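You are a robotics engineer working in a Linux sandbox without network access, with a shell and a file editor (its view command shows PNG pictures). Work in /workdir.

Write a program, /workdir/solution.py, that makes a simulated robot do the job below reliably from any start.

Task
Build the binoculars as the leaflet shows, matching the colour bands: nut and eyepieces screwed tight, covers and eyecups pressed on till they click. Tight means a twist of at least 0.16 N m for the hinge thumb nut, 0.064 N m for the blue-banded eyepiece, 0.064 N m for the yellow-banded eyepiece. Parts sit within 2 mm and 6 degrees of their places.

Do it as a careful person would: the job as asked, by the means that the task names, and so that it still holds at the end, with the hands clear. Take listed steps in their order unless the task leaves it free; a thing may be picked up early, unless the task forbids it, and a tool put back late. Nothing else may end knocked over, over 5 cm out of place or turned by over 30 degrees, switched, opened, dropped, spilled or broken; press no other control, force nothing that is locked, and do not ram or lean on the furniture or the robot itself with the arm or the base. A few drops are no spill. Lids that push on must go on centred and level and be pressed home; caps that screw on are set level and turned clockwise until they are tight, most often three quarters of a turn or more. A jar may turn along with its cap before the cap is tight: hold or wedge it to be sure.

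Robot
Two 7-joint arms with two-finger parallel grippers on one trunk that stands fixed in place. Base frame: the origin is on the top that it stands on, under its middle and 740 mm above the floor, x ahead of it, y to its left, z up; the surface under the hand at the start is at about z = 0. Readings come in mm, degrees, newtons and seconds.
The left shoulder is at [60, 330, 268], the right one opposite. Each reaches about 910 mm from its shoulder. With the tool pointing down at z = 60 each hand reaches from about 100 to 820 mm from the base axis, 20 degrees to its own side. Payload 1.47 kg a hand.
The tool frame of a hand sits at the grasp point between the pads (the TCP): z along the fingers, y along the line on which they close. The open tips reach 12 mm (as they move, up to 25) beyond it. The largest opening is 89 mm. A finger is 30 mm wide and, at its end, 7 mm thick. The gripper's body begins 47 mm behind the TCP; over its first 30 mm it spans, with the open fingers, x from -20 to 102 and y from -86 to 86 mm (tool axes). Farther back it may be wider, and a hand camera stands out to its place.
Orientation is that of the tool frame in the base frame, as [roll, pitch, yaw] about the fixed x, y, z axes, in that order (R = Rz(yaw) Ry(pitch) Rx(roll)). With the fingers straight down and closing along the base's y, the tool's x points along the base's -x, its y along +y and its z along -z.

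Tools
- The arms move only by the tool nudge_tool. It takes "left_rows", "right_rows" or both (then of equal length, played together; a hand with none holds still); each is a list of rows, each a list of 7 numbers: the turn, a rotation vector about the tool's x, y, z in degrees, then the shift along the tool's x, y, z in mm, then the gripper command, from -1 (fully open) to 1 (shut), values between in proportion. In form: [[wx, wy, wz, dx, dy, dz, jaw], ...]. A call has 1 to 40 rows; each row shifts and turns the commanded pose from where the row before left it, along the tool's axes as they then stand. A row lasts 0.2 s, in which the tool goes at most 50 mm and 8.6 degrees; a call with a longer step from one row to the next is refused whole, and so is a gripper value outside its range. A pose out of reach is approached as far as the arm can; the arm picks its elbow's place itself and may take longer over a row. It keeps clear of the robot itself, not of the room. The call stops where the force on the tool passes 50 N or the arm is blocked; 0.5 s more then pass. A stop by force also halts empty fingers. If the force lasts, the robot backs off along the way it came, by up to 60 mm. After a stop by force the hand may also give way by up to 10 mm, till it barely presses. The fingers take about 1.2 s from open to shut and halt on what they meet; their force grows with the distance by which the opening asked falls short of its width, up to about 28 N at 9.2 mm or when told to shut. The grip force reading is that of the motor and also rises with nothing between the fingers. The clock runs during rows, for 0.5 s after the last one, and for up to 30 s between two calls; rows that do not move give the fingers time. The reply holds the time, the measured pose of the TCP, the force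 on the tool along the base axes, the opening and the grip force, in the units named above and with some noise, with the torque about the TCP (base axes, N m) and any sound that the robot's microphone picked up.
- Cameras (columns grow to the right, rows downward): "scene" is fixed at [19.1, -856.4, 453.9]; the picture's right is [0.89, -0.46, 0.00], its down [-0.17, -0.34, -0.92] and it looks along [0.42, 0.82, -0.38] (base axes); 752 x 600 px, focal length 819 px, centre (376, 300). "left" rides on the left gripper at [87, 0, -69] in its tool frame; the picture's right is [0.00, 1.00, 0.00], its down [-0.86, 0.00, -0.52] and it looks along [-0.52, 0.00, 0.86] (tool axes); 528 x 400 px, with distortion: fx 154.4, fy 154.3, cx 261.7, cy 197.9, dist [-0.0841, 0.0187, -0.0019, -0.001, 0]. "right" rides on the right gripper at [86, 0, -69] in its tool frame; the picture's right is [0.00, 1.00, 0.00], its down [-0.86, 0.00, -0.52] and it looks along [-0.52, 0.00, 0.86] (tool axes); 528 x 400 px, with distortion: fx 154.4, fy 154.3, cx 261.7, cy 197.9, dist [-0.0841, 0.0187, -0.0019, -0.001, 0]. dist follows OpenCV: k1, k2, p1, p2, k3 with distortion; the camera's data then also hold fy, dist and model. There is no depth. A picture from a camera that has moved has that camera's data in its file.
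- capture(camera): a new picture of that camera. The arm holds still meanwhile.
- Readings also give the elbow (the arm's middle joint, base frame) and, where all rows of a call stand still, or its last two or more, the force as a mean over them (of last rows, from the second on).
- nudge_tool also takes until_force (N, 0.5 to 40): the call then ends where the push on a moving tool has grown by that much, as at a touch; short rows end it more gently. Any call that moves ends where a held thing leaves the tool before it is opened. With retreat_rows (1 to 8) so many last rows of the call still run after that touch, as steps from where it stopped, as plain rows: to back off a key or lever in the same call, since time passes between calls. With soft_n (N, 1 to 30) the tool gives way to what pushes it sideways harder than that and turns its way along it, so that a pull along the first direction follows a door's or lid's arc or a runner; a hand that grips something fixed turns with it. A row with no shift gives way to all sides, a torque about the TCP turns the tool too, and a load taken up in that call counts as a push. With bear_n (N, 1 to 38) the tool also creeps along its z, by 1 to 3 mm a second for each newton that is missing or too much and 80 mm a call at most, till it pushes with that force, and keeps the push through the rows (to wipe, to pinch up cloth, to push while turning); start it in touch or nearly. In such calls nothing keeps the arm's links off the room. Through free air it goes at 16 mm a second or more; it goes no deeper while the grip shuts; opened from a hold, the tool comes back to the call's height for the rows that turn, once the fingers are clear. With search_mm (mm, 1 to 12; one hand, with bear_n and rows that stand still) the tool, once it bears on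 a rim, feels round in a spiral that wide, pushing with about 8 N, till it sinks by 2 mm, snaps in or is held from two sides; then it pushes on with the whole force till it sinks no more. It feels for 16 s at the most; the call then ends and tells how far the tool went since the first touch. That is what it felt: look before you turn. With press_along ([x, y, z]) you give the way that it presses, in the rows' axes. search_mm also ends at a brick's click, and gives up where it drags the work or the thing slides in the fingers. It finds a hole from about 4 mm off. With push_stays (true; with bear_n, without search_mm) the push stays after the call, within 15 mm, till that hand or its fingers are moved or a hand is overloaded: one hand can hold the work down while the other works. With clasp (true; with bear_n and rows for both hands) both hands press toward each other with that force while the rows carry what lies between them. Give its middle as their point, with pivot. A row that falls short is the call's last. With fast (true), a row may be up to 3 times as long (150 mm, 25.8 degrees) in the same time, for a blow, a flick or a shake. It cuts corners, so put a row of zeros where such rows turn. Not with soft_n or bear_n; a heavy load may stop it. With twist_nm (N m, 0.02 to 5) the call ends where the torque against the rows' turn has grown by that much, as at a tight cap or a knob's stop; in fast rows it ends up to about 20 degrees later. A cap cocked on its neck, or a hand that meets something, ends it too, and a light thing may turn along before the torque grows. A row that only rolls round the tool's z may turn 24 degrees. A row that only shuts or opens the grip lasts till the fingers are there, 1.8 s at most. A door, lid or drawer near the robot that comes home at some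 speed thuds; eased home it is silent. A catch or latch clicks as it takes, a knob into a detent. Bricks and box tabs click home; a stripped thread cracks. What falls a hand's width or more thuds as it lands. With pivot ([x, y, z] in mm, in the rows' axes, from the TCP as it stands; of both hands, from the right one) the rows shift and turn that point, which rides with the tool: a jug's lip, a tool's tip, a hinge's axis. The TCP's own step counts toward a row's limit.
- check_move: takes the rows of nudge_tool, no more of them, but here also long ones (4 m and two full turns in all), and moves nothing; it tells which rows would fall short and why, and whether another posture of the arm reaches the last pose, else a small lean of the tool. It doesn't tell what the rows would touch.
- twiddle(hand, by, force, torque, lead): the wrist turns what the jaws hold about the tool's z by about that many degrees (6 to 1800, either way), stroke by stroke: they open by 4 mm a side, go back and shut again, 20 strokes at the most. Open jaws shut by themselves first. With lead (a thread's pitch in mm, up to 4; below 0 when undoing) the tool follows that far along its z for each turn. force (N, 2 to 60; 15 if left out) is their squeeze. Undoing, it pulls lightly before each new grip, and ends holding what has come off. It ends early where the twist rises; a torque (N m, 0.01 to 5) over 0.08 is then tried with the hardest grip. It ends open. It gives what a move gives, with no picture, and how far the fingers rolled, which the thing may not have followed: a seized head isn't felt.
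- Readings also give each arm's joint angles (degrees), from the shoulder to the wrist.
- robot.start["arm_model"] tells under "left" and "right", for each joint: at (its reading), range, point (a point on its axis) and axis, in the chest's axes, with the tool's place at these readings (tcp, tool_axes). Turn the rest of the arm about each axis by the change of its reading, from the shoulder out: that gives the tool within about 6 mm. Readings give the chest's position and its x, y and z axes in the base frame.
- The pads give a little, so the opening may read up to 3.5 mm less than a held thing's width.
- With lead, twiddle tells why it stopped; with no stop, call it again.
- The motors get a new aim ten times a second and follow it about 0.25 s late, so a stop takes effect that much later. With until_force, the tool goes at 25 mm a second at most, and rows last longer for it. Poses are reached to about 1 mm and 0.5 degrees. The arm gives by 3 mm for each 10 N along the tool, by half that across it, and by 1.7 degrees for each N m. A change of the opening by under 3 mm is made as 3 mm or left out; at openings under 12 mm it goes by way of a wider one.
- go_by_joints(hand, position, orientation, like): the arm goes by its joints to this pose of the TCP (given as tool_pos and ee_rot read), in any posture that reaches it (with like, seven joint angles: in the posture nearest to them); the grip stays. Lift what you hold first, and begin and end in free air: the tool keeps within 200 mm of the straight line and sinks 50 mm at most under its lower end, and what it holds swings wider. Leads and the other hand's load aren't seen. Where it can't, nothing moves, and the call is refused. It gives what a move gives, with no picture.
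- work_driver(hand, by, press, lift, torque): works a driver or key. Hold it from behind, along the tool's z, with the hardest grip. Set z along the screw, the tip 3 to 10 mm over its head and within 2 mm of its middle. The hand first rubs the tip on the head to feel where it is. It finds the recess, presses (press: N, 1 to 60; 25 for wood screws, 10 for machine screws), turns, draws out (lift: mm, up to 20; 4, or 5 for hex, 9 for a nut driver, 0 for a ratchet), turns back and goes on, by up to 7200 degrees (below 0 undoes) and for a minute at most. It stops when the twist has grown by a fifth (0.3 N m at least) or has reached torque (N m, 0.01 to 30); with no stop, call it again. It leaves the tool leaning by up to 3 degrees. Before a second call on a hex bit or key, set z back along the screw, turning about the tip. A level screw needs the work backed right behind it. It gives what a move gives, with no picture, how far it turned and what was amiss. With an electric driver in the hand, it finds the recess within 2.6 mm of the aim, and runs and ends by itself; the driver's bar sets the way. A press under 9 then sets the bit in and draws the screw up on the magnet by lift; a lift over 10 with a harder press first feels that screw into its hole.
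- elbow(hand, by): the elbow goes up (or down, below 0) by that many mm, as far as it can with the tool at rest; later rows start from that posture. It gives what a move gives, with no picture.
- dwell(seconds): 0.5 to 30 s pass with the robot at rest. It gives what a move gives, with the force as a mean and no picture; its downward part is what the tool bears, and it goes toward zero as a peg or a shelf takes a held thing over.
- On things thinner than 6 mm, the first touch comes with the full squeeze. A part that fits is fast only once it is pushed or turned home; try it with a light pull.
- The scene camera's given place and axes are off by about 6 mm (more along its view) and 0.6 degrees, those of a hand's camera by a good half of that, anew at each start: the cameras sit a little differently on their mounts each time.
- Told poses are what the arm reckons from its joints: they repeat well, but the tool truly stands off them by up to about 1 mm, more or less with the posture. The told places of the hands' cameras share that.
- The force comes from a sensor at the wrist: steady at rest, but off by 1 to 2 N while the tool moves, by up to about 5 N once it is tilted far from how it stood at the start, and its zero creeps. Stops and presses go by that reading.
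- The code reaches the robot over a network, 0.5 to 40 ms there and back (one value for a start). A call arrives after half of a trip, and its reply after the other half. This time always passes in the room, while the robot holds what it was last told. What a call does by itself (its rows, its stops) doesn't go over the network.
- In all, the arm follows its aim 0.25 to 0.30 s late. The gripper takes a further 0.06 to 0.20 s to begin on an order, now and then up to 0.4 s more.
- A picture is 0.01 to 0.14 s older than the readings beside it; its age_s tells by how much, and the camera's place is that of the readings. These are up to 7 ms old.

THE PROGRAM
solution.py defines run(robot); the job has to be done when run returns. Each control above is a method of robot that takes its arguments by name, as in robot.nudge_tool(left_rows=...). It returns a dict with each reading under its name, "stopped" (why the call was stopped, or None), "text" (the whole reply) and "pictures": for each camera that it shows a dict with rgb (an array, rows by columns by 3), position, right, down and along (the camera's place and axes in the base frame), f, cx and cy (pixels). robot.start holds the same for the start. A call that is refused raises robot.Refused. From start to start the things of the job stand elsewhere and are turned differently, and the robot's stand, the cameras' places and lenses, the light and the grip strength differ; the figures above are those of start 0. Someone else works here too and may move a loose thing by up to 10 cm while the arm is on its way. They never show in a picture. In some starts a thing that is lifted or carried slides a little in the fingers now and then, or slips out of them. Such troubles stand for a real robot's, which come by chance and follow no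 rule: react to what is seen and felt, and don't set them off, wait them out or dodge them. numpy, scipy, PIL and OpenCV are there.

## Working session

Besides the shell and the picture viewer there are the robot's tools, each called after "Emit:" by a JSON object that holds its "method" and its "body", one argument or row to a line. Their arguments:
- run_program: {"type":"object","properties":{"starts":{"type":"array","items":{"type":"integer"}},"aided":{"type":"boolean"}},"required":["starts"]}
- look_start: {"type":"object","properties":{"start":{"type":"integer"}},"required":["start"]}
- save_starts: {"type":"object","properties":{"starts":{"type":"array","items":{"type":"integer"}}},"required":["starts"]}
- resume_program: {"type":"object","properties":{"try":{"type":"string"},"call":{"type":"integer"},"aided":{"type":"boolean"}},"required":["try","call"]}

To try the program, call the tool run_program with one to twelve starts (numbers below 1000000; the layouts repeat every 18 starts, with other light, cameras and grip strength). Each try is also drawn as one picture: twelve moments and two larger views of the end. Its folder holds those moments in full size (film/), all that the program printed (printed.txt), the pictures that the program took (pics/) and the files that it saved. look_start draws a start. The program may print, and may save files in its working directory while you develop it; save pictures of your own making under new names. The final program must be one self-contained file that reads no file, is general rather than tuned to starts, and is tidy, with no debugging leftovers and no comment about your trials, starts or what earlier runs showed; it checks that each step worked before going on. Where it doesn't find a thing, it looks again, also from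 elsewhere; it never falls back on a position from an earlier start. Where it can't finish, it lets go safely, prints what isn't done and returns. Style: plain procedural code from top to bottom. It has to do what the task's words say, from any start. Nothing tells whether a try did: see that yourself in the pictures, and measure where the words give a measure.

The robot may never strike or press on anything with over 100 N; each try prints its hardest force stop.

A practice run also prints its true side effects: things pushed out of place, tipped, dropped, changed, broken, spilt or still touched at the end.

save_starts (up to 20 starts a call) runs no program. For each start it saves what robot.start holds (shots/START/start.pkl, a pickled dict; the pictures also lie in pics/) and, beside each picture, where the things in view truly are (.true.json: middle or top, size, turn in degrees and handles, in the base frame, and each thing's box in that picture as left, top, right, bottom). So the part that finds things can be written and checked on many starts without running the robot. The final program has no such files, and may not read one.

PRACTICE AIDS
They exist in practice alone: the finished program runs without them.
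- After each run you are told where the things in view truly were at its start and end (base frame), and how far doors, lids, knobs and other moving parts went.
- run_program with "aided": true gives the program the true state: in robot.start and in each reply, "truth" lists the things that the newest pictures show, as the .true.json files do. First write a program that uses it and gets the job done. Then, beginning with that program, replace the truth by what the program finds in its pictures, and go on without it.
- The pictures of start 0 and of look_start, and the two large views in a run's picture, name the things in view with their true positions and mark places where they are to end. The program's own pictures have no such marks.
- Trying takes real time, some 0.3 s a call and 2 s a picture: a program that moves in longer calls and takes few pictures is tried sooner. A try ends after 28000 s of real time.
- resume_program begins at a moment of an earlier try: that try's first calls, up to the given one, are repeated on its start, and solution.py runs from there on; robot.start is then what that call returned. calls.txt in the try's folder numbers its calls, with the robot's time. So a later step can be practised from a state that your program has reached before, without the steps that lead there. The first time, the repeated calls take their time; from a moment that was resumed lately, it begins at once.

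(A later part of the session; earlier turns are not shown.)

```bash
cd /workdir; ls; wc -l src/*
```

```text
__pycache__
dev_collect.py
e1.py
e40.py
mk.sh
pics
runs
shots
solution.py
src
src_029
src_031
src_033
start0
tools
v
   61 src/a_head.py
  183 src/b_arm.py
   45 src/c_cam.py
   58 src/d_map.py
   87 src/d_parts.py
  126 src/e_find.py
  179 src/f_fit.py
   81 src/f_mount.py
  260 src/g_plan.py
  241 src/h_take.py
  214 src/i_fit.py
 1535 total
```

```bash
cd /workdir; cat src/a_head.py src/b_arm.py src/c_cam.py
```

```text
"""Builds the binoculars: finds the parts with the hand cameras and fits them in the leaflet's order.

Lengths are in mm and angles in degrees. A hand's attitude is a heading (where its camera side
points on the table), a tilt about the closing line (above 0 raises the camera) and a sideways lean.
"""
import functools
import itertools

import cv2
import numpy as np
from scipy.ndimage import gaussian_filter1d, maximum_filter1d
from scipy.optimize import least_squares
from scipy.spatial.transform import Rotation

SIDE = {"left": 1, "right": -1}
OTHER = {"left": "right", "right": "left"}
UP = np.array([0.0, 0.0, 1.0])
FULL_GAP = 89.0
CAMERA_ON_TOOL = np.array([87.0, 0.0, -69.0])

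state = {}


# ---------------------------------------------------------------- geometry

def wrap(angle):
    return (angle + 180) % 360 - 180


def toward(heading):
    return np.array([np.cos(np.radians(heading)), np.sin(np.radians(heading)), 0.0])


def bearing(vector):
    return np.degrees(np.arctan2(vector[1], vector[0]))


def about(axis, angle):
    return Rotation.from_euler(axis, angle, degrees=True).as_matrix()


def attitude(heading, tilt=0.0, lean=0.0):
    return about("xyz", [180 + lean, -tilt, heading])


def angles_of(axes):
    roll, pitch, yaw = Rotation.from_matrix(axes).as_euler("xyz", degrees=True)
    return yaw, -pitch, wrap(roll - 180)


def unit(vectors):
    return vectors / np.maximum(np.linalg.norm(vectors, axis=-1, keepdims=True), 1e-9)


def dot(a, b):
    return (a * b).sum(-1)


def angle_about(a, b, axis):
    return np.degrees(np.arctan2(dot(np.cross(a, b), axis), dot(a, b)))


# ---------------------------------------------------------------- arms

JOINT_LOW = np.array([-170, -110, -170, 5, -170, -90, -165])
JOINT_HIGH = np.array([170, 112, 170, 172, 170, 172, 165])
ROLL_RANGE = 145
# Balls on the tool that stand for gripper, wrist and camera (x, y, z, radius), and the columns that stand for the arm's
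# own shoulder and the other one (x, y toward the hand's own side, lowest point, radius).
BALLS = np.array([[0, 0, -90, 56], [0, 0, -247, 36], [75, 0, -85, 20]])
COLUMNS = np.array([[60, 330, 225, 82], [62, -263, 255, 74]])


def shoulder(hand):
    return np.array([60.0, 330.0 * SIDE[hand], 268.0])


def tip_reach(gap):
    """How far the finger tips stand beyond the TCP at this opening."""
    return np.sqrt(55 ** 2 - (gap / 2 - 9) ** 2) - 30.04


def robot_room(hand, position, axes):
    """About how far the hand and its wrist stay from the shoulders."""
    offsets = (position + BALLS[:, None, :3] @ axes.T) * [1, SIDE[hand], 1] - COLUMNS[:, :3]
    offsets[..., 2] = np.minimum(offsets[..., 2], 0)
    return (np.linalg.norm(offsets, axis=-1) - COLUMNS[:, 3] - BALLS[:, 3:]).min()


def easy_posture(hand, position, axes):
    """The least strained joint angles for a tool pose and their strain, or (None, inf)."""
    sign = -SIDE[hand]
    q7 = np.tile(np.arange(-164, 165, 4.0), 4)
    fold, flip = np.repeat([[1, 1, -1, -1], [1, -1, 1, -1]], len(q7) // 4, axis=1)
    roll, z7 = np.radians(sign * q7)[:, None], axes[:, 2]
    x6 = np.sin(roll) * axes[:, 1] - np.cos(roll) * axes[:, 0]
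    span = position - 246.8 * z7 + 76 * x6 - shoulder(hand)
    length, line = np.linalg.norm(span, axis=1), unit(span)
    upper, fore = np.hypot(293, 52.5), np.hypot(342.5, 77.5)
    bend = (length ** 2 - upper ** 2 - fore ** 2) / (2 * upper * fore)
    q4 = np.arccos(np.clip(bend, -1, 1)) + np.arctan2(52.5, 293) + np.arctan2(77.5, 342.5)
    sideways, forward = dot(line, x6), dot(line, z7)
    lean = (342.5 + 293 * np.cos(q4) + 52.5 * np.sin(q4)) / length / np.maximum(np.hypot(sideways, forward), 1e-9)
    pitch = (np.arctan2(sideways, forward) + fold * np.arccos(np.clip(lean, -1, 1)))[:, None]
    z4 = np.cos(pitch) * z7 + np.sin(pitch) * x6
    x4 = unit(line - dot(line, z4)[:, None] * z4) * np.sign(52.5 * np.cos(q4) - 293 * np.sin(q4) - 77.5)[:, None]
    y4 = np.cross(z4, x4)
    z3 = np.cos(q4)[:, None] * z4 - np.sin(q4)[:, None] * x4
    y2, y6 = unit(np.cross(UP, z3)) * flip[:, None], np.cross(z7, x6)
    joints = np.c_[sign * angle_about(np.array([0.0, 1.0, 0.0]), y2, UP), angle_about(UP, z3, y2),
                   sign * angle_about(y2, y4, z3), np.degrees(q4), sign * angle_about(y4, y6, z4),
                   angle_about(z4, z7, y6), q7]
    joints = joints[(abs(bend) < 1) & (abs(lean) < 1) & np.all((joints > JOINT_LOW) & (joints < JOINT_HIGH), axis=1)]
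    if not len(joints):
        return None, np.inf
    margin = np.minimum(joints - JOINT_LOW, JOINT_HIGH - joints)
    swivel = joints[:, 2] * np.minimum(abs(joints[:, 1]) / 15, 1)
    strain = (swivel / 60) ** 2 + (joints[:, 4] / 90) ** 2 + (np.maximum(1 - margin / 20, 0) ** 2).sum(1)
    return joints[np.argmin(strain)], strain.min() + max(1 - robot_room(hand, position, axes) / 35, 0) ** 2


def command(name, **arguments):
    """Calls the robot, keeps its readings and counts the catches heard to take; a refused call counts as stopped."""
    try:
        reply = getattr(state["robot"], name)(**arguments)
    except state["robot"].Refused as refusal:
        return dict(state["reply"], stopped=str(refusal))
    if "left_tool_pos" in reply and name != "check_move":
        state["reply"] = reply
    heard = " ".join(line for line in reply["text"].splitlines() if line.startswith("heard"))
    state["clicks"] += heard.count("snap") - heard.count("pop")
    return reply


def reading(hand, name):
    return np.array(state["reply"][hand + "_" + name], float)


def tool_pose(hand):
    return reading(hand, "tool_pos"), about("xyz", reading(hand, "ee_rot"))


def turned(axes, spin):
    return axes @ Rotation.from_rotvec(spin, degrees=True).as_matrix()


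def spin_between(axes, other_axes):
    return Rotation.from_matrix(axes.T @ other_axes).as_rotvec(degrees=True)


def rows_through(hand, poses):
    return [[*spin_between(axes, next_axes), *axes.T @ (next_position - position)]
            for (position, axes), (next_position, next_axes) in zip([state["aim"][hand]] + poses, poses)]


def arrived(hand, position, axes):
    now, now_axes = tool_pose(hand)
    return np.linalg.norm(now - position) < 7 and np.linalg.norm(spin_between(now_axes, axes)) < 3


def nudge(hand, rows, **options):
    """Plays rows of six numbers with the jaws as they are; tells whether the hand was stopped or fell short.

    Rows start from the commanded pose, which no reading gives, so it is tracked here and drawn toward the measured one.
    """
    position, axes = state["aim"][hand]
    for row in rows:
        position, axes = position + axes @ row[3:], turned(axes, row[:3])
    reply = command("nudge_tool", **{hand + "_rows": [[*map(float, row), state["jaw"][hand]] for row in rows]}, **options)
    halted = bool(reply["stopped"]) or not arrived(hand, position, axes)
    now, now_axes = tool_pose(hand)
    trust = 0 if halted else 0.75
    state["aim"][hand] = (now + (position - now) * trust * np.exp(-np.linalg.norm(np.array(rows)[:, 3:].sum(0)) / 150),
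                          turned(now_axes, trust * spin_between(now_axes, axes)))
    return halted


def follow(hand, poses, step=45.0, rest=0, **options):
    """Moves through the poses in steps that a row can make; tells whether the hand was stopped or fell short."""
    steps = []
    for (position, axes), (next_position, next_axes) in zip([state["aim"][hand]] + poses, poses):
        shift, spin = next_position - position, spin_between(axes, next_axes)
        count = int(max(np.linalg.norm(shift) / step, np.linalg.norm(spin) / 8.2)) + 1
        steps += [(position + share * shift, turned(axes, share * spin)) for share in np.arange(1, count + 1) / count]
    rows = rows_through(hand, steps + steps[-1:] * rest)
    return any(nudge(hand, rows[first:first + 40], **options) for first in range(0, len(rows), 40))


def feel_to(hand, position, axes, step=4.0, force=4.0):
    """Moves gently; tells whether the hand met something on the way."""
    return follow(hand, [(position, axes)], step=step, until_force=force)


def rise(hand, by, **options):
    position, axes = state["aim"][hand]
    return follow(hand, [(position + by * UP, axes)], step=min(by / 2, 20), **options)


def jaw_for(gap):
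    return float(np.clip(1 - 2 * gap / FULL_GAP, -1, 1))


def set_gap(hand, gap):
    state["jaw"][hand] = jaw_for(gap)
    nudge(hand, [np.zeros(6)])


def swing(hand, position, axes, detour):
    """Poses at the table's height, half a row apart, that lead round the shoulder from the tool's place to a pose.

    The detour takes the hand upright through the middle of its reach.
    """
    joints = easy_posture(hand, position, axes)[0]
    knots = []
    for (point, frame), roll in ((state["aim"][hand], reading(hand, "joint angles")[6]),
                                 ((position, axes), 0.0 if joints is None else joints[6])):
        offset = point - shoulder(hand)
        heading, tilt, lean = angles_of(frame)
        twist = roll * SIDE[hand] + wrap(heading - bearing(offset) - roll * SIDE[hand])
        knots.append(np.array([np.hypot(*offset[:2]), bearing(offset), twist, tilt, lean]))
    if detour:
        radius, azimuth, twist = np.mean(knots, axis=0)[:3]
        knots.insert(1, np.array([np.clip(radius, 350, 450), SIDE[hand] * max(SIDE[hand] * azimuth, -50), twist, 0, 0]))
    marks = knots[:1]
    for first, last in zip(knots, knots[1:]):
        change = last - first
        length = np.hypot(change[0], np.radians(change[1]) * max(first[0], last[0]))
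        count = int(max(length / 37, np.linalg.norm([change[1] + change[2], *change[3:]]) / 7.9)) + 1
        marks += list(np.linspace(first, last, 2 * count + 1)[1:])
    return [(shoulder(hand) * [1, 1, 0] + radius * toward(azimuth), attitude(azimuth + twist, tilt, lean))
            for radius, azimuth, twist, tilt, lean in marks]


def reachable(hand, poses):
    poses = poses[:-4:len(poses) // 30 + 1] + poses[-4:]
    rows = [[*map(float, row), state["jaw"][hand]] for row in rows_through(hand, poses)]
    reply = command("check_move", **{hand + "_rows": rows})
    return not reply.get("stopped") and hand + " hand would fall short" not in reply


def tangled(hand):
    """Tells whether the elbow has swung far out or the wrist has turned over."""
    joints = reading(hand, "joint angles")
    return abs(joints[2]) * min(abs(joints[1]) / 15, 1) > 50 or abs(joints[4]) > 60 or joints[5] < 0

# ---------------------------------------------------------------- cameras

def picture_axes(picture):
    return np.array([picture["right"], picture["down"], picture["along"]], float)


def nominal_mount(hand):
    """The told place and axes of a hand camera in its tool's frame."""
    picture = state["robot"].start["pictures"][hand]
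    position, axes = tool_pose(hand)
    return axes.T @ (np.array(picture["position"]) - position), picture_axes(picture) @ axes


def take_view(hand):
    picture = command("capture", camera=hand)["pictures"][hand]
    return {"hand": hand, "rgb": np.asarray(picture["rgb"], np.float32), "gap": float(reading(hand, "finger_gap")),
            "position": tool_pose(hand)[0], "axes": picture_axes(picture).T @ state["mount"][hand][1],
            "focal": np.array([picture["f"], picture["fy"]]), "centre": np.array([picture["cx"], picture["cy"]]),
            "dist": np.array(picture["dist"], float)}


def aim(view, error=None):
    """Sets the view's camera place and axes from the tool pose and the mount's error."""
    error = state["mount_error"][view["hand"]] if error is None else error
    place, axes = state["mount"][view["hand"]]
    view["eye"] = view["position"] + view["axes"] @ (place + axes.T @ error[:3])
    view["frame"] = Rotation.from_rotvec(error[3:], degrees=True).as_matrix() @ axes @ view["axes"].T
    return view


def project(view, points):
    local = (points - view["eye"]) @ view["frame"].T
    x, y = np.moveaxis(np.clip(local[..., :2] / np.maximum(local[..., 2:], 1e-3), -4, 4), -1, 0)
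    k1, k2, p1, p2 = view["dist"][:4]
    r2 = x * x + y * y
    gain = 1 + k1 * r2 + k2 * r2 * r2
    bent = np.stack([x * gain + 2 * p1 * x * y + p2 * (r2 + 2 * x * x),
                     y * gain + 2 * p2 * x * y + p1 * (r2 + 2 * y * y)], -1)
    return bent * view["focal"] + view["centre"]


def pixels_at(image, spots, how=cv2.INTER_LINEAR):
    return cv2.remap(image, spots.astype(np.float32), None, how)
```

```bash
cd /workdir; cat src/d_map.py src/d_parts.py src/e_find.py
```

```text
# ---------------------------------------------------------------- the table from above

MAP_STEP = 2.0
MAP_X = np.arange(-40.0, 720.0, MAP_STEP)
MAP_Y = np.arange(-640.0, 640.0, MAP_STEP)
MAP = np.stack(np.meshgrid(MAP_X, MAP_Y, [0.0], indexing="ij"), -1)[:, :, 0]


def corners(x0, x1, y0, y1, z0, z1, step=1000):
    """Points that fill a box, at least its corners."""
    sides = [np.linspace(low, high, int((high - low) / step) + 2) for low, high in ((x0, x1), (y0, y1), (z0, z1))]
    return np.stack(np.meshgrid(*sides), -1).reshape(-1, 3)


def open_picture(view, hiding=()):
    """How many pixels each pixel lies from the hand, from the given solids and from the picture's border."""
    half = view["gap"] / 2
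    fingers = [corners(-17, 17, half - 1, half + 9, -30, tip_reach(view["gap"]) + 1),
               corners(-20, 20, half - 1, half + 35, -47, -28)]
    free = np.zeros(view["rgb"].shape[:2], np.uint8)
    free[2:280, 2:-2] = 1
    for solid in [view["position"] + block * [1, side, 1] @ view["axes"].T for block in fingers for side in (1, -1)] + list(hiding):
        spots = np.clip(project(view, solid), -2000, 2000)
        cv2.fillConvexPoly(free, cv2.convexHull(np.round(spots).astype(np.int32)), 0)
    return cv2.distanceTransform(free, cv2.DIST_L2, 3)


def tones(rgb):
    """Lightness, red against green and yellow against blue, on a logarithmic scale."""
    return np.log(np.maximum(rgb, 0) + 10) @ np.float32([[1 / 3, 1, 0.5], [1 / 3, -1, 0.5], [1 / 3, 0, -1]])


def table_tone(tone, weight):
    """The tone of the bare table at each cell, carried on under whatever lies on it."""
    level = np.median(tone[weight > 0.2 * weight.max()], axis=0)
    for spread, slack in ((40, 0.45), (20, 0.25), (14, 0.12)):
        off = abs(tone - level)
        bare = np.float32((off[..., 0] < slack) & (off[..., 1:].max(-1) < 0.09) & (weight > 0))[..., None]
        share = cv2.GaussianBlur(bare, (0, 0), spread)[..., None] + 0.03
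        level = level + cv2.GaussianBlur((tone - level) * bare, (0, 0), spread) / share
    return level


def top_map(views, height, hiding=()):
    """Blends the views into a map of tones relative to the table's; also gives how well each cell is seen."""
    total, seen = np.zeros(MAP.shape, np.float32), np.zeros(MAP.shape[:2], np.float32)
    points = MAP + height * UP
    for view in views:
        spots, ray = project(aim(view), points), unit(points - view["eye"])
        clear = np.minimum(open_picture(view) / 15, 1) * np.minimum(open_picture(view, hiding) / 3, 1)
        weight = np.float32(pixels_at(clear, spots) * np.maximum(-ray[..., 2] - 0.5, 0) ** 4
                            * np.clip((ray @ view["frame"][2] - 0.45) * 10, 0, 1))
        tone = tones(pixels_at(view["rgb"], spots))
        total += weight[..., None] * (tone - table_tone(tone, weight))
        seen += weight
    return total / (seen[..., None] + 1e-7), seen



# ---------------------------------------------------------------- the parts

# Length, width and height of each kind as it stands in the binoculars, its origin in the middle of its foot.
SIZES = {
    "collar": (18, 18, 14), "red ring": (28, 28, 10), "nut": (24, 24, 14),
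    "mounted prism": (42, 22, 20), "bare prism": (42, 20, 20),
    "blue cover": (59, 58, 71), "yellow cover": (59, 58, 71),
    "blue eyepiece": (24, 24, 36), "yellow eyepiece": (24, 24, 36),
    "dioptre ring": (34, 34, 9), "eyecup": (35, 35, 18),
}
# For what is screwed on: travel per turn, travel in all, degrees per row and the twist that counts as tight.
THREADS = {"nut": (1.2, 7.3, 12, 0.16), "blue eyepiece": (9, 13, 4, 0.064), "yellow eyepiece": (9, 13, 4, 0.064)}
# How far a part's top is pitched toward its heading: upright, on its side, or a cover on its neck and an edge.
STANDING, LYING, TIPPED = 0, 90, 140


def circle(radius, z, x=0.0, y=0.0):
    angles = np.linspace(0, 2 * np.pi, 32, endpoint=False)
    return np.c_[x + radius * np.cos(angles), y + radius * np.sin(angles), np.full(32, z)]


def drum(radius, z0, z1, x=0.0, y=0.0):
    return np.vstack([circle(radius, z0, x, y), circle(radius, z1, x, y)])


def cover_solids(side):
    posts = [np.vstack([drum(6, 2, 49.5, x, y), circle(4.5, 51, x, y)]) for x in (-23, 23) for y in (-22.5, 22.5)]
    return [np.vstack(posts), drum(15.3, 51, 71, -10.9, -10.2 * side)]


def prism_side(y):
    return np.vstack([corners(-21, 21, y, y, 0, 2), corners(-3, 3, y, y, 20, 20)])


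EYEPIECE = [drum(10.4, 0, 6), drum(11.2, 6, 20), drum(11.9, 20, 36)]
# What shows of each part is the outline of some convex solids, and rims: loops that may lie within it.
SOLIDS = {
    "collar": [drum(9, 0, 14)], "red ring": [drum(14, 0, 10)], "nut": [np.vstack([circle(11.8, 12), circle(10.7, 14)])],
    "mounted prism": [corners(-21, 21, -11, 11, 0, 20)], "bare prism": [prism_side(10.2)],
    "blue cover": cover_solids(1), "yellow cover": cover_solids(-1),
    "blue eyepiece": EYEPIECE, "yellow eyepiece": EYEPIECE,
    "dioptre ring": [drum(17, 0, 9)], "eyecup": [drum(17.1, 0, 18)],
}
RIMS = {"collar": [circle(4.6, 14)], "red ring": [circle(4.6, 10)], "dioptre ring": [circle(12.8, 9)],
        "bare prism": [prism_side(-10.2)]}


def is_round(part):
    return part["pitch"] == STANDING and SIZES[part["kind"]][0] == SIZES[part["kind"]][1]


@functools.cache
def bounds(kind, pitch, roll):
    """Opposite corners of the box round a part that is rolled about its own axis and then pitched."""
    length, width, height = SIZES[kind]
    points = np.vstack(SOLIDS[kind]) if pitch else corners(-length / 2, length / 2, -width / 2, width / 2, 0, height)
    points = points @ about("zy", [roll, pitch]).T
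    return points.min(0), points.max(0)


def extent(part):
    """A part's size on the table: along its heading, across it and upward."""
    low, high = bounds(part["kind"], part["pitch"], part["roll"])
    return high - low


def part_pose(part):
    """Origin and axes of a part on the table."""
    middle = bounds(part["kind"], part["pitch"], part["roll"])[0] + extent(part) * [0.5, 0.5, 0]
    turn = about("z", part["heading"])
    return part["place"] - turn @ middle, turn @ about("zy", [part["roll"], part["pitch"]])


def outside(shape, points):
    """How far the points lie outside a disc (a radius) or a rectangle (x0, x1, y0, y1)."""
    x, y = points[..., 0], points[..., 1]
    if np.isscalar(shape):
        return np.hypot(x, y) - shape
    return np.max([shape[0] - x, x - shape[1], shape[2] - y, y - shape[3]], axis=0)


def footprint(part, points):
    length, width, _ = extent(part)
    shape = length / 2 if is_round(part) else (-length / 2, length / 2, -width / 2, width / 2)
    return outside(shape, (points - part["place"]) @ about("z", part["heading"]))


# ---------------------------------------------------------------- finding the parts on the map

BLACK, OLIVE, BLUE, YELLOW = (-1.1, 0, 0), (-0.33, -0.1, 0.4), (-0.2, -0.27, -0.5), (-0.17, 0.18, 0.85)
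# A kind, its pitch, and its patches on the map: each a tone and a radius or (x0, x1, y0, y1).
LOOKS = [
    ("collar", STANDING, [((-0.15, 0.24, 0.9), 9.5), ((-1.0, 0.24, 0.8), 4.5)]),
    ("red ring", STANDING, [((-0.2, 0.9, 0.52), 14.5), ((-0.95, 0.7, 0.4), 4.5)]),
    ("nut", STANDING, [((0.47, 0.04, 0.08), 11.3)]),
    ("mounted prism", STANDING, [((-0.62, 0.03, 0.05), (-23, 23, -12.5, 12.5))]),
    ("bare prism", STANDING, [((-0.3, 0, 0), (-18, 18, -13, 13))]),
    ("dioptre ring", STANDING, [((0.4, 0.04, 0.08), 17), ((-0.38, 0, 0.02), 12.3)]),
    ("eyecup", STANDING, [((-1.3, 0, 0), 18.5), ((-0.57, 0, 0), 9)]),
] + [look for colour, band in (("blue", BLUE), ("yellow", YELLOW)) for look in (
    (colour + " cover", LYING, [(OLIVE, (-39, 19, -31, 31)), (band, (22, 33, -4, 27))]),
    (colour + " cover", LYING, [(OLIVE, (-39, 19, -31, 31)), (band, (22, 33, -27, 4))]),
    (colour + " cover", STANDING, [(OLIVE, (-31, 31, -31, 31)), (band, (-25, 3, -25, 3)), (BLACK, (-21, -1, -21, -1))]),
    (colour + " eyepiece", LYING, [(BLACK, (-19, 19, -12, 12)), (band, (2, 12, -12, 12))]),
    (colour + " eyepiece", STANDING, [(np.add(BLACK, band) / 2, 15), (BLACK, 9)]))]
LOW_MAP, HIGH_MAP = 9.0, 46.0
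PLATE = (-45, 46, -100, 100)
PIN_TOP = 105.0
# The trunk and the arms' bases: place, radius and height.
PILLARS = (([0, 0, 0], 48, 80), ([60, 330, 0], 66, 330), ([60, -330, 0], 66, 330))


def best_pattern(picture, zones, headings, region):
    """Where in a region of the map the weighted means over some rectangles add up highest: fit, place, heading."""
    half = int(max(np.abs(shape).max() for _, shape, _ in zones) / MAP_STEP) + 4
    cells = np.stack(np.meshgrid(*[np.arange(-half, half + 1) * MAP_STEP] * 2, indexing="ij"), -1)
    results = []
    for heading in headings:
        gaps = [(weight, outside(shape, cells @ about("z", heading)[:2, :2]), depth) for weight, shape, depth in zones]
        masks = [(weight, (gap <= 0) & (gap > -depth)) for weight, gap, depth in gaps]
        fit = cv2.filter2D(picture, -1, np.float32(sum(weight * mask / mask.sum() for weight, mask in masks)))
        fit *= outside(region, MAP) < 0
        results.append((fit.max(), MAP[np.unravel_index(fit.argmax(), fit.shape)], heading))
    return max(results, key=lambda result: result[0])


def find_stand_and_leaflet(views):
    """Finds the bright stand plate with the dark body on it, and the leaflet's pale front edge behind them."""
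    tone = top_map(views, LOW_MAP)[0]
    zones = ((1, (-44, 44, -98, 98), 10), (-1, (-52, 52, -106, 106), 8), (-0.5, (-24, 24, -62, 62), 24))
    fit, state["body"], _ = best_pattern(np.clip(tone[..., 0], -0.4, 0.4), zones, [0], (130, 500, -300, 300))
    pale = np.clip(tone[..., 0] + 2 * tone[..., 2], -0.1, 0.5)
    zones = ((1, (0, 10, -210, 210), 9), (-1, (-12, -2, -210, 210), 9))
    state["leaflet"] = best_pattern(pale, zones, np.arange(-15, 15.1, 1.5), (state["body"][0] + 120, 700, -400, 400))[1:]
    return fit > 0.25


def body_top():
    return max([PIN_TOP] + [part["place"][2] + extent(part)[2] for part in state["fitted"]])


def body_hull():
    return state["body"] + corners(-31, 31, -76, 76, 9, body_top() - 12)


def tall_things():
    """The leaflet and the body, as points whose hulls hide the table behind them."""
    place, heading = state["leaflet"]
    sheet = corners(0, 1, -212, 212, 0, 268, step=30)
    sheet[:, 0] = sheet[:, 2] / 2.4 + sheet[:, 0] * (268 - sheet[:, 2]) * 0.7 - 4
    return [place + sheet @ about("z", heading).T, body_hull()]


def template(patches, heading):
    """The tones of some patches on map cells about their middle, and the cells on which to compare them."""
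    half = int(max(np.max(np.abs(shape)) for _, shape in patches) * 0.75) + 7
    cells = np.stack(np.meshgrid(*[np.arange(-half, half + 1) * MAP_STEP] * 2, indexing="ij"), -1)
    gaps = [outside(shape, cells @ about("z", heading)[:2, :2]) for _, shape in patches]
    away = np.min(gaps, axis=0)
    paint = np.exp(-np.maximum(away, 0) / 7)[..., None] * [-0.22, 0, 0]
    for (tone, _), gap in zip(patches, gaps):
        paint += (tone - paint) / (1 + np.exp(gap / 1.1))[..., None]
    return np.float32(paint), np.float32(away < 9)


def matches(tone, kind, pitch, patches):
    """The likely places of a part with this look; a fit of 1 is perfect and one of 0 is bare table."""
    stress = np.float32([1.0, 2.5, 1.8])
    tone = cv2.GaussianBlur(tone * stress, (0, 0), 0.8)
    power = (tone ** 2).sum(-1)
    headings = [0] if np.isscalar(patches[0][1]) else range(0, 180 if "prism" in kind else 360, 12)
    fits = []
    for heading in headings:
        paint, window = template(patches, heading)
        paint = cv2.GaussianBlur(paint * stress, (0, 0), 0.8) * window[..., None]
        shared = sum(cv2.filter2D(tone[..., k], -1, paint[..., k]) for k in range(3))
        fits.append(2 * shared / (cv2.filter2D(power, -1, window) + (paint ** 2).sum()))
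    best, turn = np.max(fits, axis=0), np.argmax(fits, axis=0)
    peaks = np.argwhere((best == cv2.dilate(best, np.ones((11, 11)))) & (best > 0.55))
    return [{"kind": kind, "fit": best[i, j], "place": MAP[i, j], "heading": headings[turn[i, j]], "pitch": pitch,
             "roll": 270 * (pitch == LYING)} for i, j in peaks]


def find_parts(maps, wanted):
    """The best match on the maps for each entry in the list of wanted kinds; places that proved empty count for less."""
    free = (outside(PLATE, MAP - state["body"]) > 0)[..., None]
    found, wanted = [], list(wanted)
    likely = [part for look in LOOKS if look[0] in wanted
              for part in matches(maps[HIGH_MAP if "cover" in look[0] else LOW_MAP] * free, *look)]
    for part in likely:
        part["fit"] -= 0.1 * sum(kind == part["kind"] and np.linalg.norm(place - part["place"]) < 25 for kind, place in state["misses"])
    for part in sorted(likely, key=lambda part: -part["fit"]):
        apart = [footprint(other, part["place"]) for other in found] + [outside(r + 8, part["place"] - at) for at, r, _ in PILLARS]
        if part["kind"] in wanted and min(apart) > 7:
            wanted.remove(part["kind"])
            found.append(part)
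    return found


def find_furniture(tone, seen):
    """The heights of what stands on the table besides the job's own things."""
    known = [footprint(part, MAP) - (26 if "cover" in part["kind"] else 9) for part in state["parts"]]
    place, heading = state["leaflet"]
    on_leaflet = (MAP - place) @ about("z", heading)
    known += [outside(PLATE, MAP - state["body"]) - 10, outside((-12, 400, -220, 220), on_leaflet)]
    marked = ((abs(tone[..., 0]) > 0.2) | (abs(tone[..., 1:]).max(-1) > 0.1)) & (np.min(known, axis=0) > 0)
    marked = cv2.morphologyEx(np.uint8(marked & (MAP[..., 0] > state["body"][0] + 120)), cv2.MORPH_CLOSE, np.ones((5, 5)))
    marked = cv2.morphologyEx(marked, cv2.MORPH_OPEN, np.ones((9, 9)))
    heights = np.maximum(85.0 * np.maximum.accumulate(marked, axis=0), 8.0 * (seen < 2e-5))
    slope = np.clip(14 + 2.4 * on_leaflet[..., 0], 5, 272) * (outside((-8, 400, -213, 213), on_leaflet) < 0)
    return np.maximum(heights, slope)
```

```bash
cd /workdir; cat src/f_fit.py src/f_mount.py
```

```text
# ---------------------------------------------------------------- measuring a part by its edges

def outline(view, kind, origin, axes):
    """Points on the edges of a part as the view sees them, and for each a point a little farther along its edge."""
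    solids = [origin + solid @ axes.T for solid in SOLIDS[kind] + RIMS.get(kind, [])]
    flats = [np.float32(project(view, solid)) for solid in solids]
    hulls = [cv2.convexHull(flat, returnPoints=False)[:, 0] for flat in flats]
    edges = []
    for k, hull in enumerate(hulls):
        loop = np.r_[hull, hull[0]]
        way = np.r_[0, np.cumsum(np.linalg.norm(np.diff(flats[k][loop], axis=0), axis=1))]
        marks = np.arange(0, way[-1] - 0.3, max(1.5, way[-1] / 150)) + [[0], [0.3]]
        pairs = np.stack([np.interp(marks, way, values) for values in solids[k][loop].T], -1)
        others = [flats[m][hulls[m]] for m in range(len(SOLIDS[kind])) if m != k < len(SOLIDS[kind])]
        shown = [all(cv2.pointPolygonTest(other, spot, True) < -1 for other in others) for spot in project(view, pairs[0]).tolist()]
        edges.append(pairs[:, shown])
    return np.concatenate(edges, axis=1)


def normals(view, points, ahead):
    along = project(view, ahead) - project(view, points)
    return unit(np.c_[-along[:, 1], along[:, 0]])


def solids_of(part):
    origin, axes = part_pose(part)
    return [origin + solid @ axes.T for solid in SOLIDS[part["kind"]]]


def with_slopes(view, others=()):
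    """Adds the view's open pixels, their tones and colour gradients; the stand, the body and other parts are left out."""
    hiding = [state["body"] + corners(*PLATE, 0, 8), body_hull()] + [solid for part in others for solid in solids_of(part)]
    smooth, table = cv2.GaussianBlur(view["rgb"], (0, 0), 0.7), np.median(view["rgb"][20:200, 150:380], axis=(0, 1))
    view["open"] = np.minimum(open_picture(aim(view)), open_picture(view, hiding) - 1)
    view["slopes"] = [np.gradient(smooth / np.median(table), axis=axis) * (view["open"] > 1)[..., None] for axis in (1, 0)]
    view["tones"] = tones(smooth) - tones(table)
    return view


def edge_support(view, spots, across):
    """How clearly the view shows an edge at each spot, from 0 to 1."""
    right, down = view["slopes"]
    change = (pixels_at(right, spots, cv2.INTER_CUBIC) * across[:, :1] + pixels_at(down, spots, cv2.INTER_CUBIC) * across[:, 1:])
    strength = np.linalg.norm(change, axis=-1)
    return strength / (strength + 0.12)


def shifted(points, middle, move):
    """Points after a move over the table: along x, along y and a turn about their middle."""
    return (points - middle) @ about("z", move[2]).T + middle + move * [1, 1, 0]


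def fit_pose(views, kind, origin, axes, reach, turn):
    """Slides and turns a part on the table till its outline meets the edges in the views best."""
    while reach > 0.15:
        middle = origin + axes[:, 2] * SIZES[kind][2] / 2
        steps = np.linspace(-1, 1, max(7, int(1.5 * reach) | 1))
        moves = np.stack(np.meshgrid(steps * reach, steps * reach, np.linspace(-turn, turn, 7 if turn else 1)), -1).reshape(-1, 3)
        total, count = np.zeros(len(moves)), 1e-9
        for view in views:
            if abs(project(view, middle) - view["centre"]).max() > 300:
                continue
            points, ahead = outline(view, kind, origin, axes)
            spots = project(view, points)
            shown = pixels_at(view["open"], spots[None])[0] > 1
            if shown.sum() > 5:
                rates = np.array([project(view, shifted(points, middle, move)) - spots for move in np.eye(3)])
                trials = spots[shown] + np.tensordot(moves, rates[:, shown], 1)
                total += edge_support(view, trials, normals(view, points, ahead)[shown]).sum(1)
                count += shown.sum()
        move = moves[np.argmax(total - 1e-6 * abs(moves).sum(1))]
        origin, axes = shifted(origin, middle, move), about("z", move[2]) @ axes
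        reach, turn = min(reach / 3.5, 2.9), turn / 2.5
    return origin, axes, total.max() / count


def measure(part, views, reach, turn):
    """The part with the place and heading that the views show, and their support for it."""
    start, start_axes = part_pose(part)
    origin, axes, support = fit_pose(views, part["kind"], start, start_axes, reach, 0 if is_round(part) else turn)
    spin = axes @ start_axes.T
    return dict(part, place=origin + spin @ (part["place"] - start), heading=part["heading"] + bearing(spin[:, 0]), support=support)


def band_match(part, view):
    """The share of a banded part's band, as far as it faces the camera, that shows the band's colour."""
    colour, name = part["kind"].split()
    radius, height, x, y = (15.3, 62.6, -10.9, -10.2 if colour == "blue" else 10.2) if name == "cover" else (11.9, 25, 0, 0)
    origin, axes = part_pose(part)
    points = origin + drum(radius, height - 2, height + 2, x, y) @ axes.T
    facing = dot(unit(points - points.mean(0)), unit(view["eye"] - points))
    _, red, yellow = pixels_at(view["tones"], project(view, points[np.argsort(facing)[-16:]][None]))[0].T
    return np.mean(yellow < -0.25 if colour == "blue" else (yellow > 0.4) & (red > 0.06))


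def olive_patch(part, view):
    """The pixels of the olive patch that lies most where a cover is thought to be."""
    _, red, yellow = np.moveaxis(view["tones"], -1, 0)
    olive = cv2.morphologyEx(np.uint8((yellow > 0.17) & (yellow - 2 * red > 0.33) & (red < 0.06)), cv2.MORPH_OPEN, np.ones((3, 3)))
    labels = cv2.connectedComponents(olive)[1]
    votes = np.bincount(labels[box_pixels(part, view) > 0], minlength=2)[1:]
    patch = np.zeros_like(olive)
    if votes.any():
        cv2.fillConvexPoly(patch, cv2.convexHull(cv2.findNonZero(np.uint8(labels == votes.argmax() + 1))), 1)
    return patch & (view["open"] > 1)


def box_pixels(part, view):
    pixels = np.zeros(view["open"].shape, np.uint8)
    spots = np.clip(project(view, solids_of(part)[0]), -2000, 2000)
    return cv2.fillConvexPoly(pixels, cv2.convexHull(np.round(spots).astype(np.int32)), 1) & (view["open"] > 1)


def overlap(part, views, patches):
    """How well a cover's box coincides with the olive patches, from 0 to 1."""
    boxes = [box_pixels(part, view) for view in views]
    return (sum(np.count_nonzero(box & patch) for box, patch in zip(boxes, patches))
            / (sum(np.count_nonzero(box | patch) for box, patch in zip(boxes, patches)) + 1))


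def under(patches, views, place):
    """The middle of what the patches hide near a place, at about half a cover's height."""
    near = place + corners(-110, 110, -110, 110, 27, 31, 3)
    hits = sum(pixels_at(patch, project(view, near[None]))[0] * 1.0 for patch, view in zip(patches, views))
    return np.average(near, axis=0, weights=hits ** 2 + np.full(len(near), 1e-9)) * [1, 1, 0]


def identify_cover(part, views):
    """Measures a cover in each way that it can rest, starting from the place and heading that suit its olive patch."""
    patches = [olive_patch(part, view) for view in views]
    middle = under(patches, views, part["place"])
    upright = dict(part, pitch=STANDING, place=middle)
    middle = 2 * middle - under([box_pixels(upright, view) for view in views], views, middle)
    rests = [(STANDING, 0), (TIPPED, 0), (TIPPED, 270 if "blue" in part["kind"] else 90)] + [(LYING, roll) for roll in (0, 90, 180, 270)]
    trials = []
    for (pitch, roll), quarter in itertools.product(rests, (0, 90, 180, 270)):
        guesses = [dict(part, pitch=pitch, roll=roll, heading=part["heading"] + quarter + turn) for turn in range(-45, 45, 15)]
        for guess in guesses:
            box = solids_of(guess)[0]
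            guess["place"] = guess["place"] + (middle - (box.min(0) + box.max(0)) / 2) * [1, 1, 0]
        trial = measure(max(guesses, key=lambda guess: overlap(guess, views, patches)), views, 9, 10)
        same = (pitch, roll, quarter) == (part["pitch"], part["roll"], 0)
        trial["overlap"] = overlap(trial, views, patches)
        trials.append((merit(trial, views) + 0.6 * trial["overlap"] + 0.015 * same, trial))
    best = max(trials, key=lambda trial: trial[0])[1]
    return dict(best, support=best["support"] * (best["overlap"] > 0.6))


def merit(part, views):
    banded = part["kind"].startswith(("blue", "yellow"))
    return part["support"] + 0.2 * sum(band_match(part, view) / len(views) for view in views if banded)


def best_measure(part, changes, views, reach):
    """Measures a part as it is thought to be and with each of some changes; gives what fits best."""
    trials = [measure(dict(part, **change), views, reach, 12) for change in [{}] + changes]
    return max(trials, key=lambda trial: merit(trial, views) + 0.015 * (trial is trials[0]))


def identify(part, views, reach):
    """Measures a part, trying a prism at every heading and an eyepiece either way round and upright."""
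    if "cover" in part["kind"]:
        return identify_cover(part, views)
    turns = (20, -20, 40, -40, 60, -60, 80, -80) if "prism" in part["kind"] else () if is_round(part) else (28, -28)
    part = best_measure(part, [{"heading": part["heading"] + turn} for turn in turns], views, reach)
    if "eyepiece" not in part["kind"]:
        return part
    ways = [{"pitch": LYING, "heading": part["heading"] + turn} for turn in range(0, 360, 180 if part["pitch"] else 30)]
    return best_measure(part, ways + [{"pitch": STANDING}], views, 12)


def sharpen(part, views):
    """Measures a part from the map in the views that see it most steeply and freely."""
    def worth(view):
        margin = pixels_at(view["open"], project(view, part["place"][None, None]))[0, 0]
        return (margin > 4) * (0.8 + 0.2 * (margin > 12)) * unit(view["eye"] - part["place"])[2]
    return identify(part, [view for view in sorted(views, key=worth)[-4:] if worth(view) > 0.5], 8)


# ---------------------------------------------------------------- measuring a camera's mount and the body

def straight(start, end, count, flip=1):
    """Points along an edge, each with the edge's direction, which tells its dark side from its bright one."""
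    points = np.linspace(start, end, count)
    return np.stack([points, np.tile(flip * unit(points[-1] - points[0]), (count, 1))])


def body_edges():
    """The edges of the bare body round its hinge pin: the two lenses and the two decks."""
    lens = circle(7.7, 0)
    edges = [np.stack([lens + [9.1, 57.6 * side, 83], unit(np.cross(UP, lens))]) for side in (1, -1)]
    for side in (1, -1):
        edges += [straight([30.3, 24 * side, 51.5], [30.3, 40 * side, 51.5], 6, side),
                  straight([-30.3, 62 * side, 51.5], [-30.3, 24 * side, 51.5], 10, side)]
        edges += [straight([a * side, 17 * side, 51.5], [b * side, 17 * side, 51.5], 4) for a, b in ((-23, -16), (16, 23))]
    return np.concatenate(edges, axis=1)


def finger_edges(gap):
    edges = []
    for side in (1, -1):
        y = side * (gap / 2 + 0.77)
        edges += [straight([-15.7, y, -13.3], [-15.7, y, 5.7], 10, -side), straight([-10.7, y, 11.7], [8.9, y, 11.7], 12, -side),
                  straight([13.9, y + 1.5 * side, 11.7], [13.9, y + 6.1 * side, 11.7], 6, -side),
                  straight([13.9, y + 7.6 * side, 7.7], [13.9, y + 7.6 * side, 1.7], 6, -side)]
    return np.concatenate(edges, axis=1)


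def known_edges(view, guess):
    """Where the fingers or the body and its plate are by a guess: mount error, body place and turn, plate shift."""
    aim(view, guess[:6])
    if view.get("of_fingers"):
        points, ways = finger_edges(view["gap"]) @ view["axes"].T
        return points + view["position"], ways
    plate = [straight([x + guess[10], y, 8], [x + guess[10], -y, 8], 16) for x, y in ((44.85, 60), (-42.85, -60))]
    points, ways = np.concatenate([body_edges() @ about("z", guess[9]).T] + plate, axis=1)
    return points + guess[6:9], ways


def edge_hits(view, guess, reach):
    """Where the view shows each known edge, looking so many pixels to either side, and which of them are clear."""
    points, ways = known_edges(view, guess)
    spots, across = project(view, points), normals(view, points, points + 0.1 * ways)
    steps = np.arange(-reach - 2, reach + 2.01, 0.1)
    profile = pixels_at(view["rgb"], spots[:, None] + steps[:, None] * across[:, None], cv2.INTER_CUBIC)[..., :2].mean(-1)
    slope = gaussian_filter1d(profile, 7, axis=1, order=1)[:, 20:-20] * 10
    peak = slope.argmax(1)
    clear = (slope.max(1) > 3) & (peak > 0) & (peak < slope.shape[1] - 1) & (spots[:, 1] > 10)
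    return spots + steps[20 + peak][:, None] * across, across, clear


def edge_misses(guess, views, hits):
    misses = [(dot(project(view, known_edges(view, guess)[0]) - spots, across) + guess[11])[clear] * (1.5 if view.get("of_fingers") else 1)
              for view, (spots, across, clear) in zip(views, hits)]
    return np.concatenate(misses + [guess * [0.05, 0.05, 0.02, 0.5, 0.5, 0.5, 0, 0, 0.3, 0, 0.3, 0.5]])


def rough_mount_error(fingers):
    """The shift of the camera that lays the fingers' edges on the picture best."""
    points, ways = known_edges(fingers, np.zeros(12))
    across, grey = normals(fingers, points, points + 0.1 * ways), cv2.GaussianBlur(fingers["rgb"].mean(2), (0, 0), 1)
    shifts = np.mgrid[-7:8, -7:8, -16:17:2].reshape(3, -1).T
    spots = project(fingers, points - (shifts @ fingers["frame"])[:, None])
    return shifts[np.minimum(pixels_at(grey, spots + 1.5 * across) - pixels_at(grey, spots - 1.5 * across), 40).mean(1).argmax()]


def fit_mount(hand, body_views, other_views):
    """Finds how the camera sits on the hand and where this arm reckons the body; tells whether all edges agree."""
    still = np.median([view["rgb"] for view in body_views + other_views if view["hand"] == hand], axis=0)
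    fingers = dict(body_views[0], rgb=np.float32(still), of_fingers=True)
    views = body_views + [fingers]
    guess = np.r_[rough_mount_error(fingers), 0, 0, 0, state["body"], 0, 0, 0]
    for reach in (7, 4, 1.5, 1.5):
        hits = [edge_hits(view, guess, min(reach, 2) if view is fingers else reach) for view in views]
        result = least_squares(edge_misses, guess, args=(views, hits), loss="soft_l1", f_scale=0.3, max_nfev=8)
        guess = result.x
    state["mount_error"][hand], state["pin"][hand] = guess[:6], (guess[6:9], guess[9])
    return np.sum(abs(result.fun) < 0.5) > 350
```

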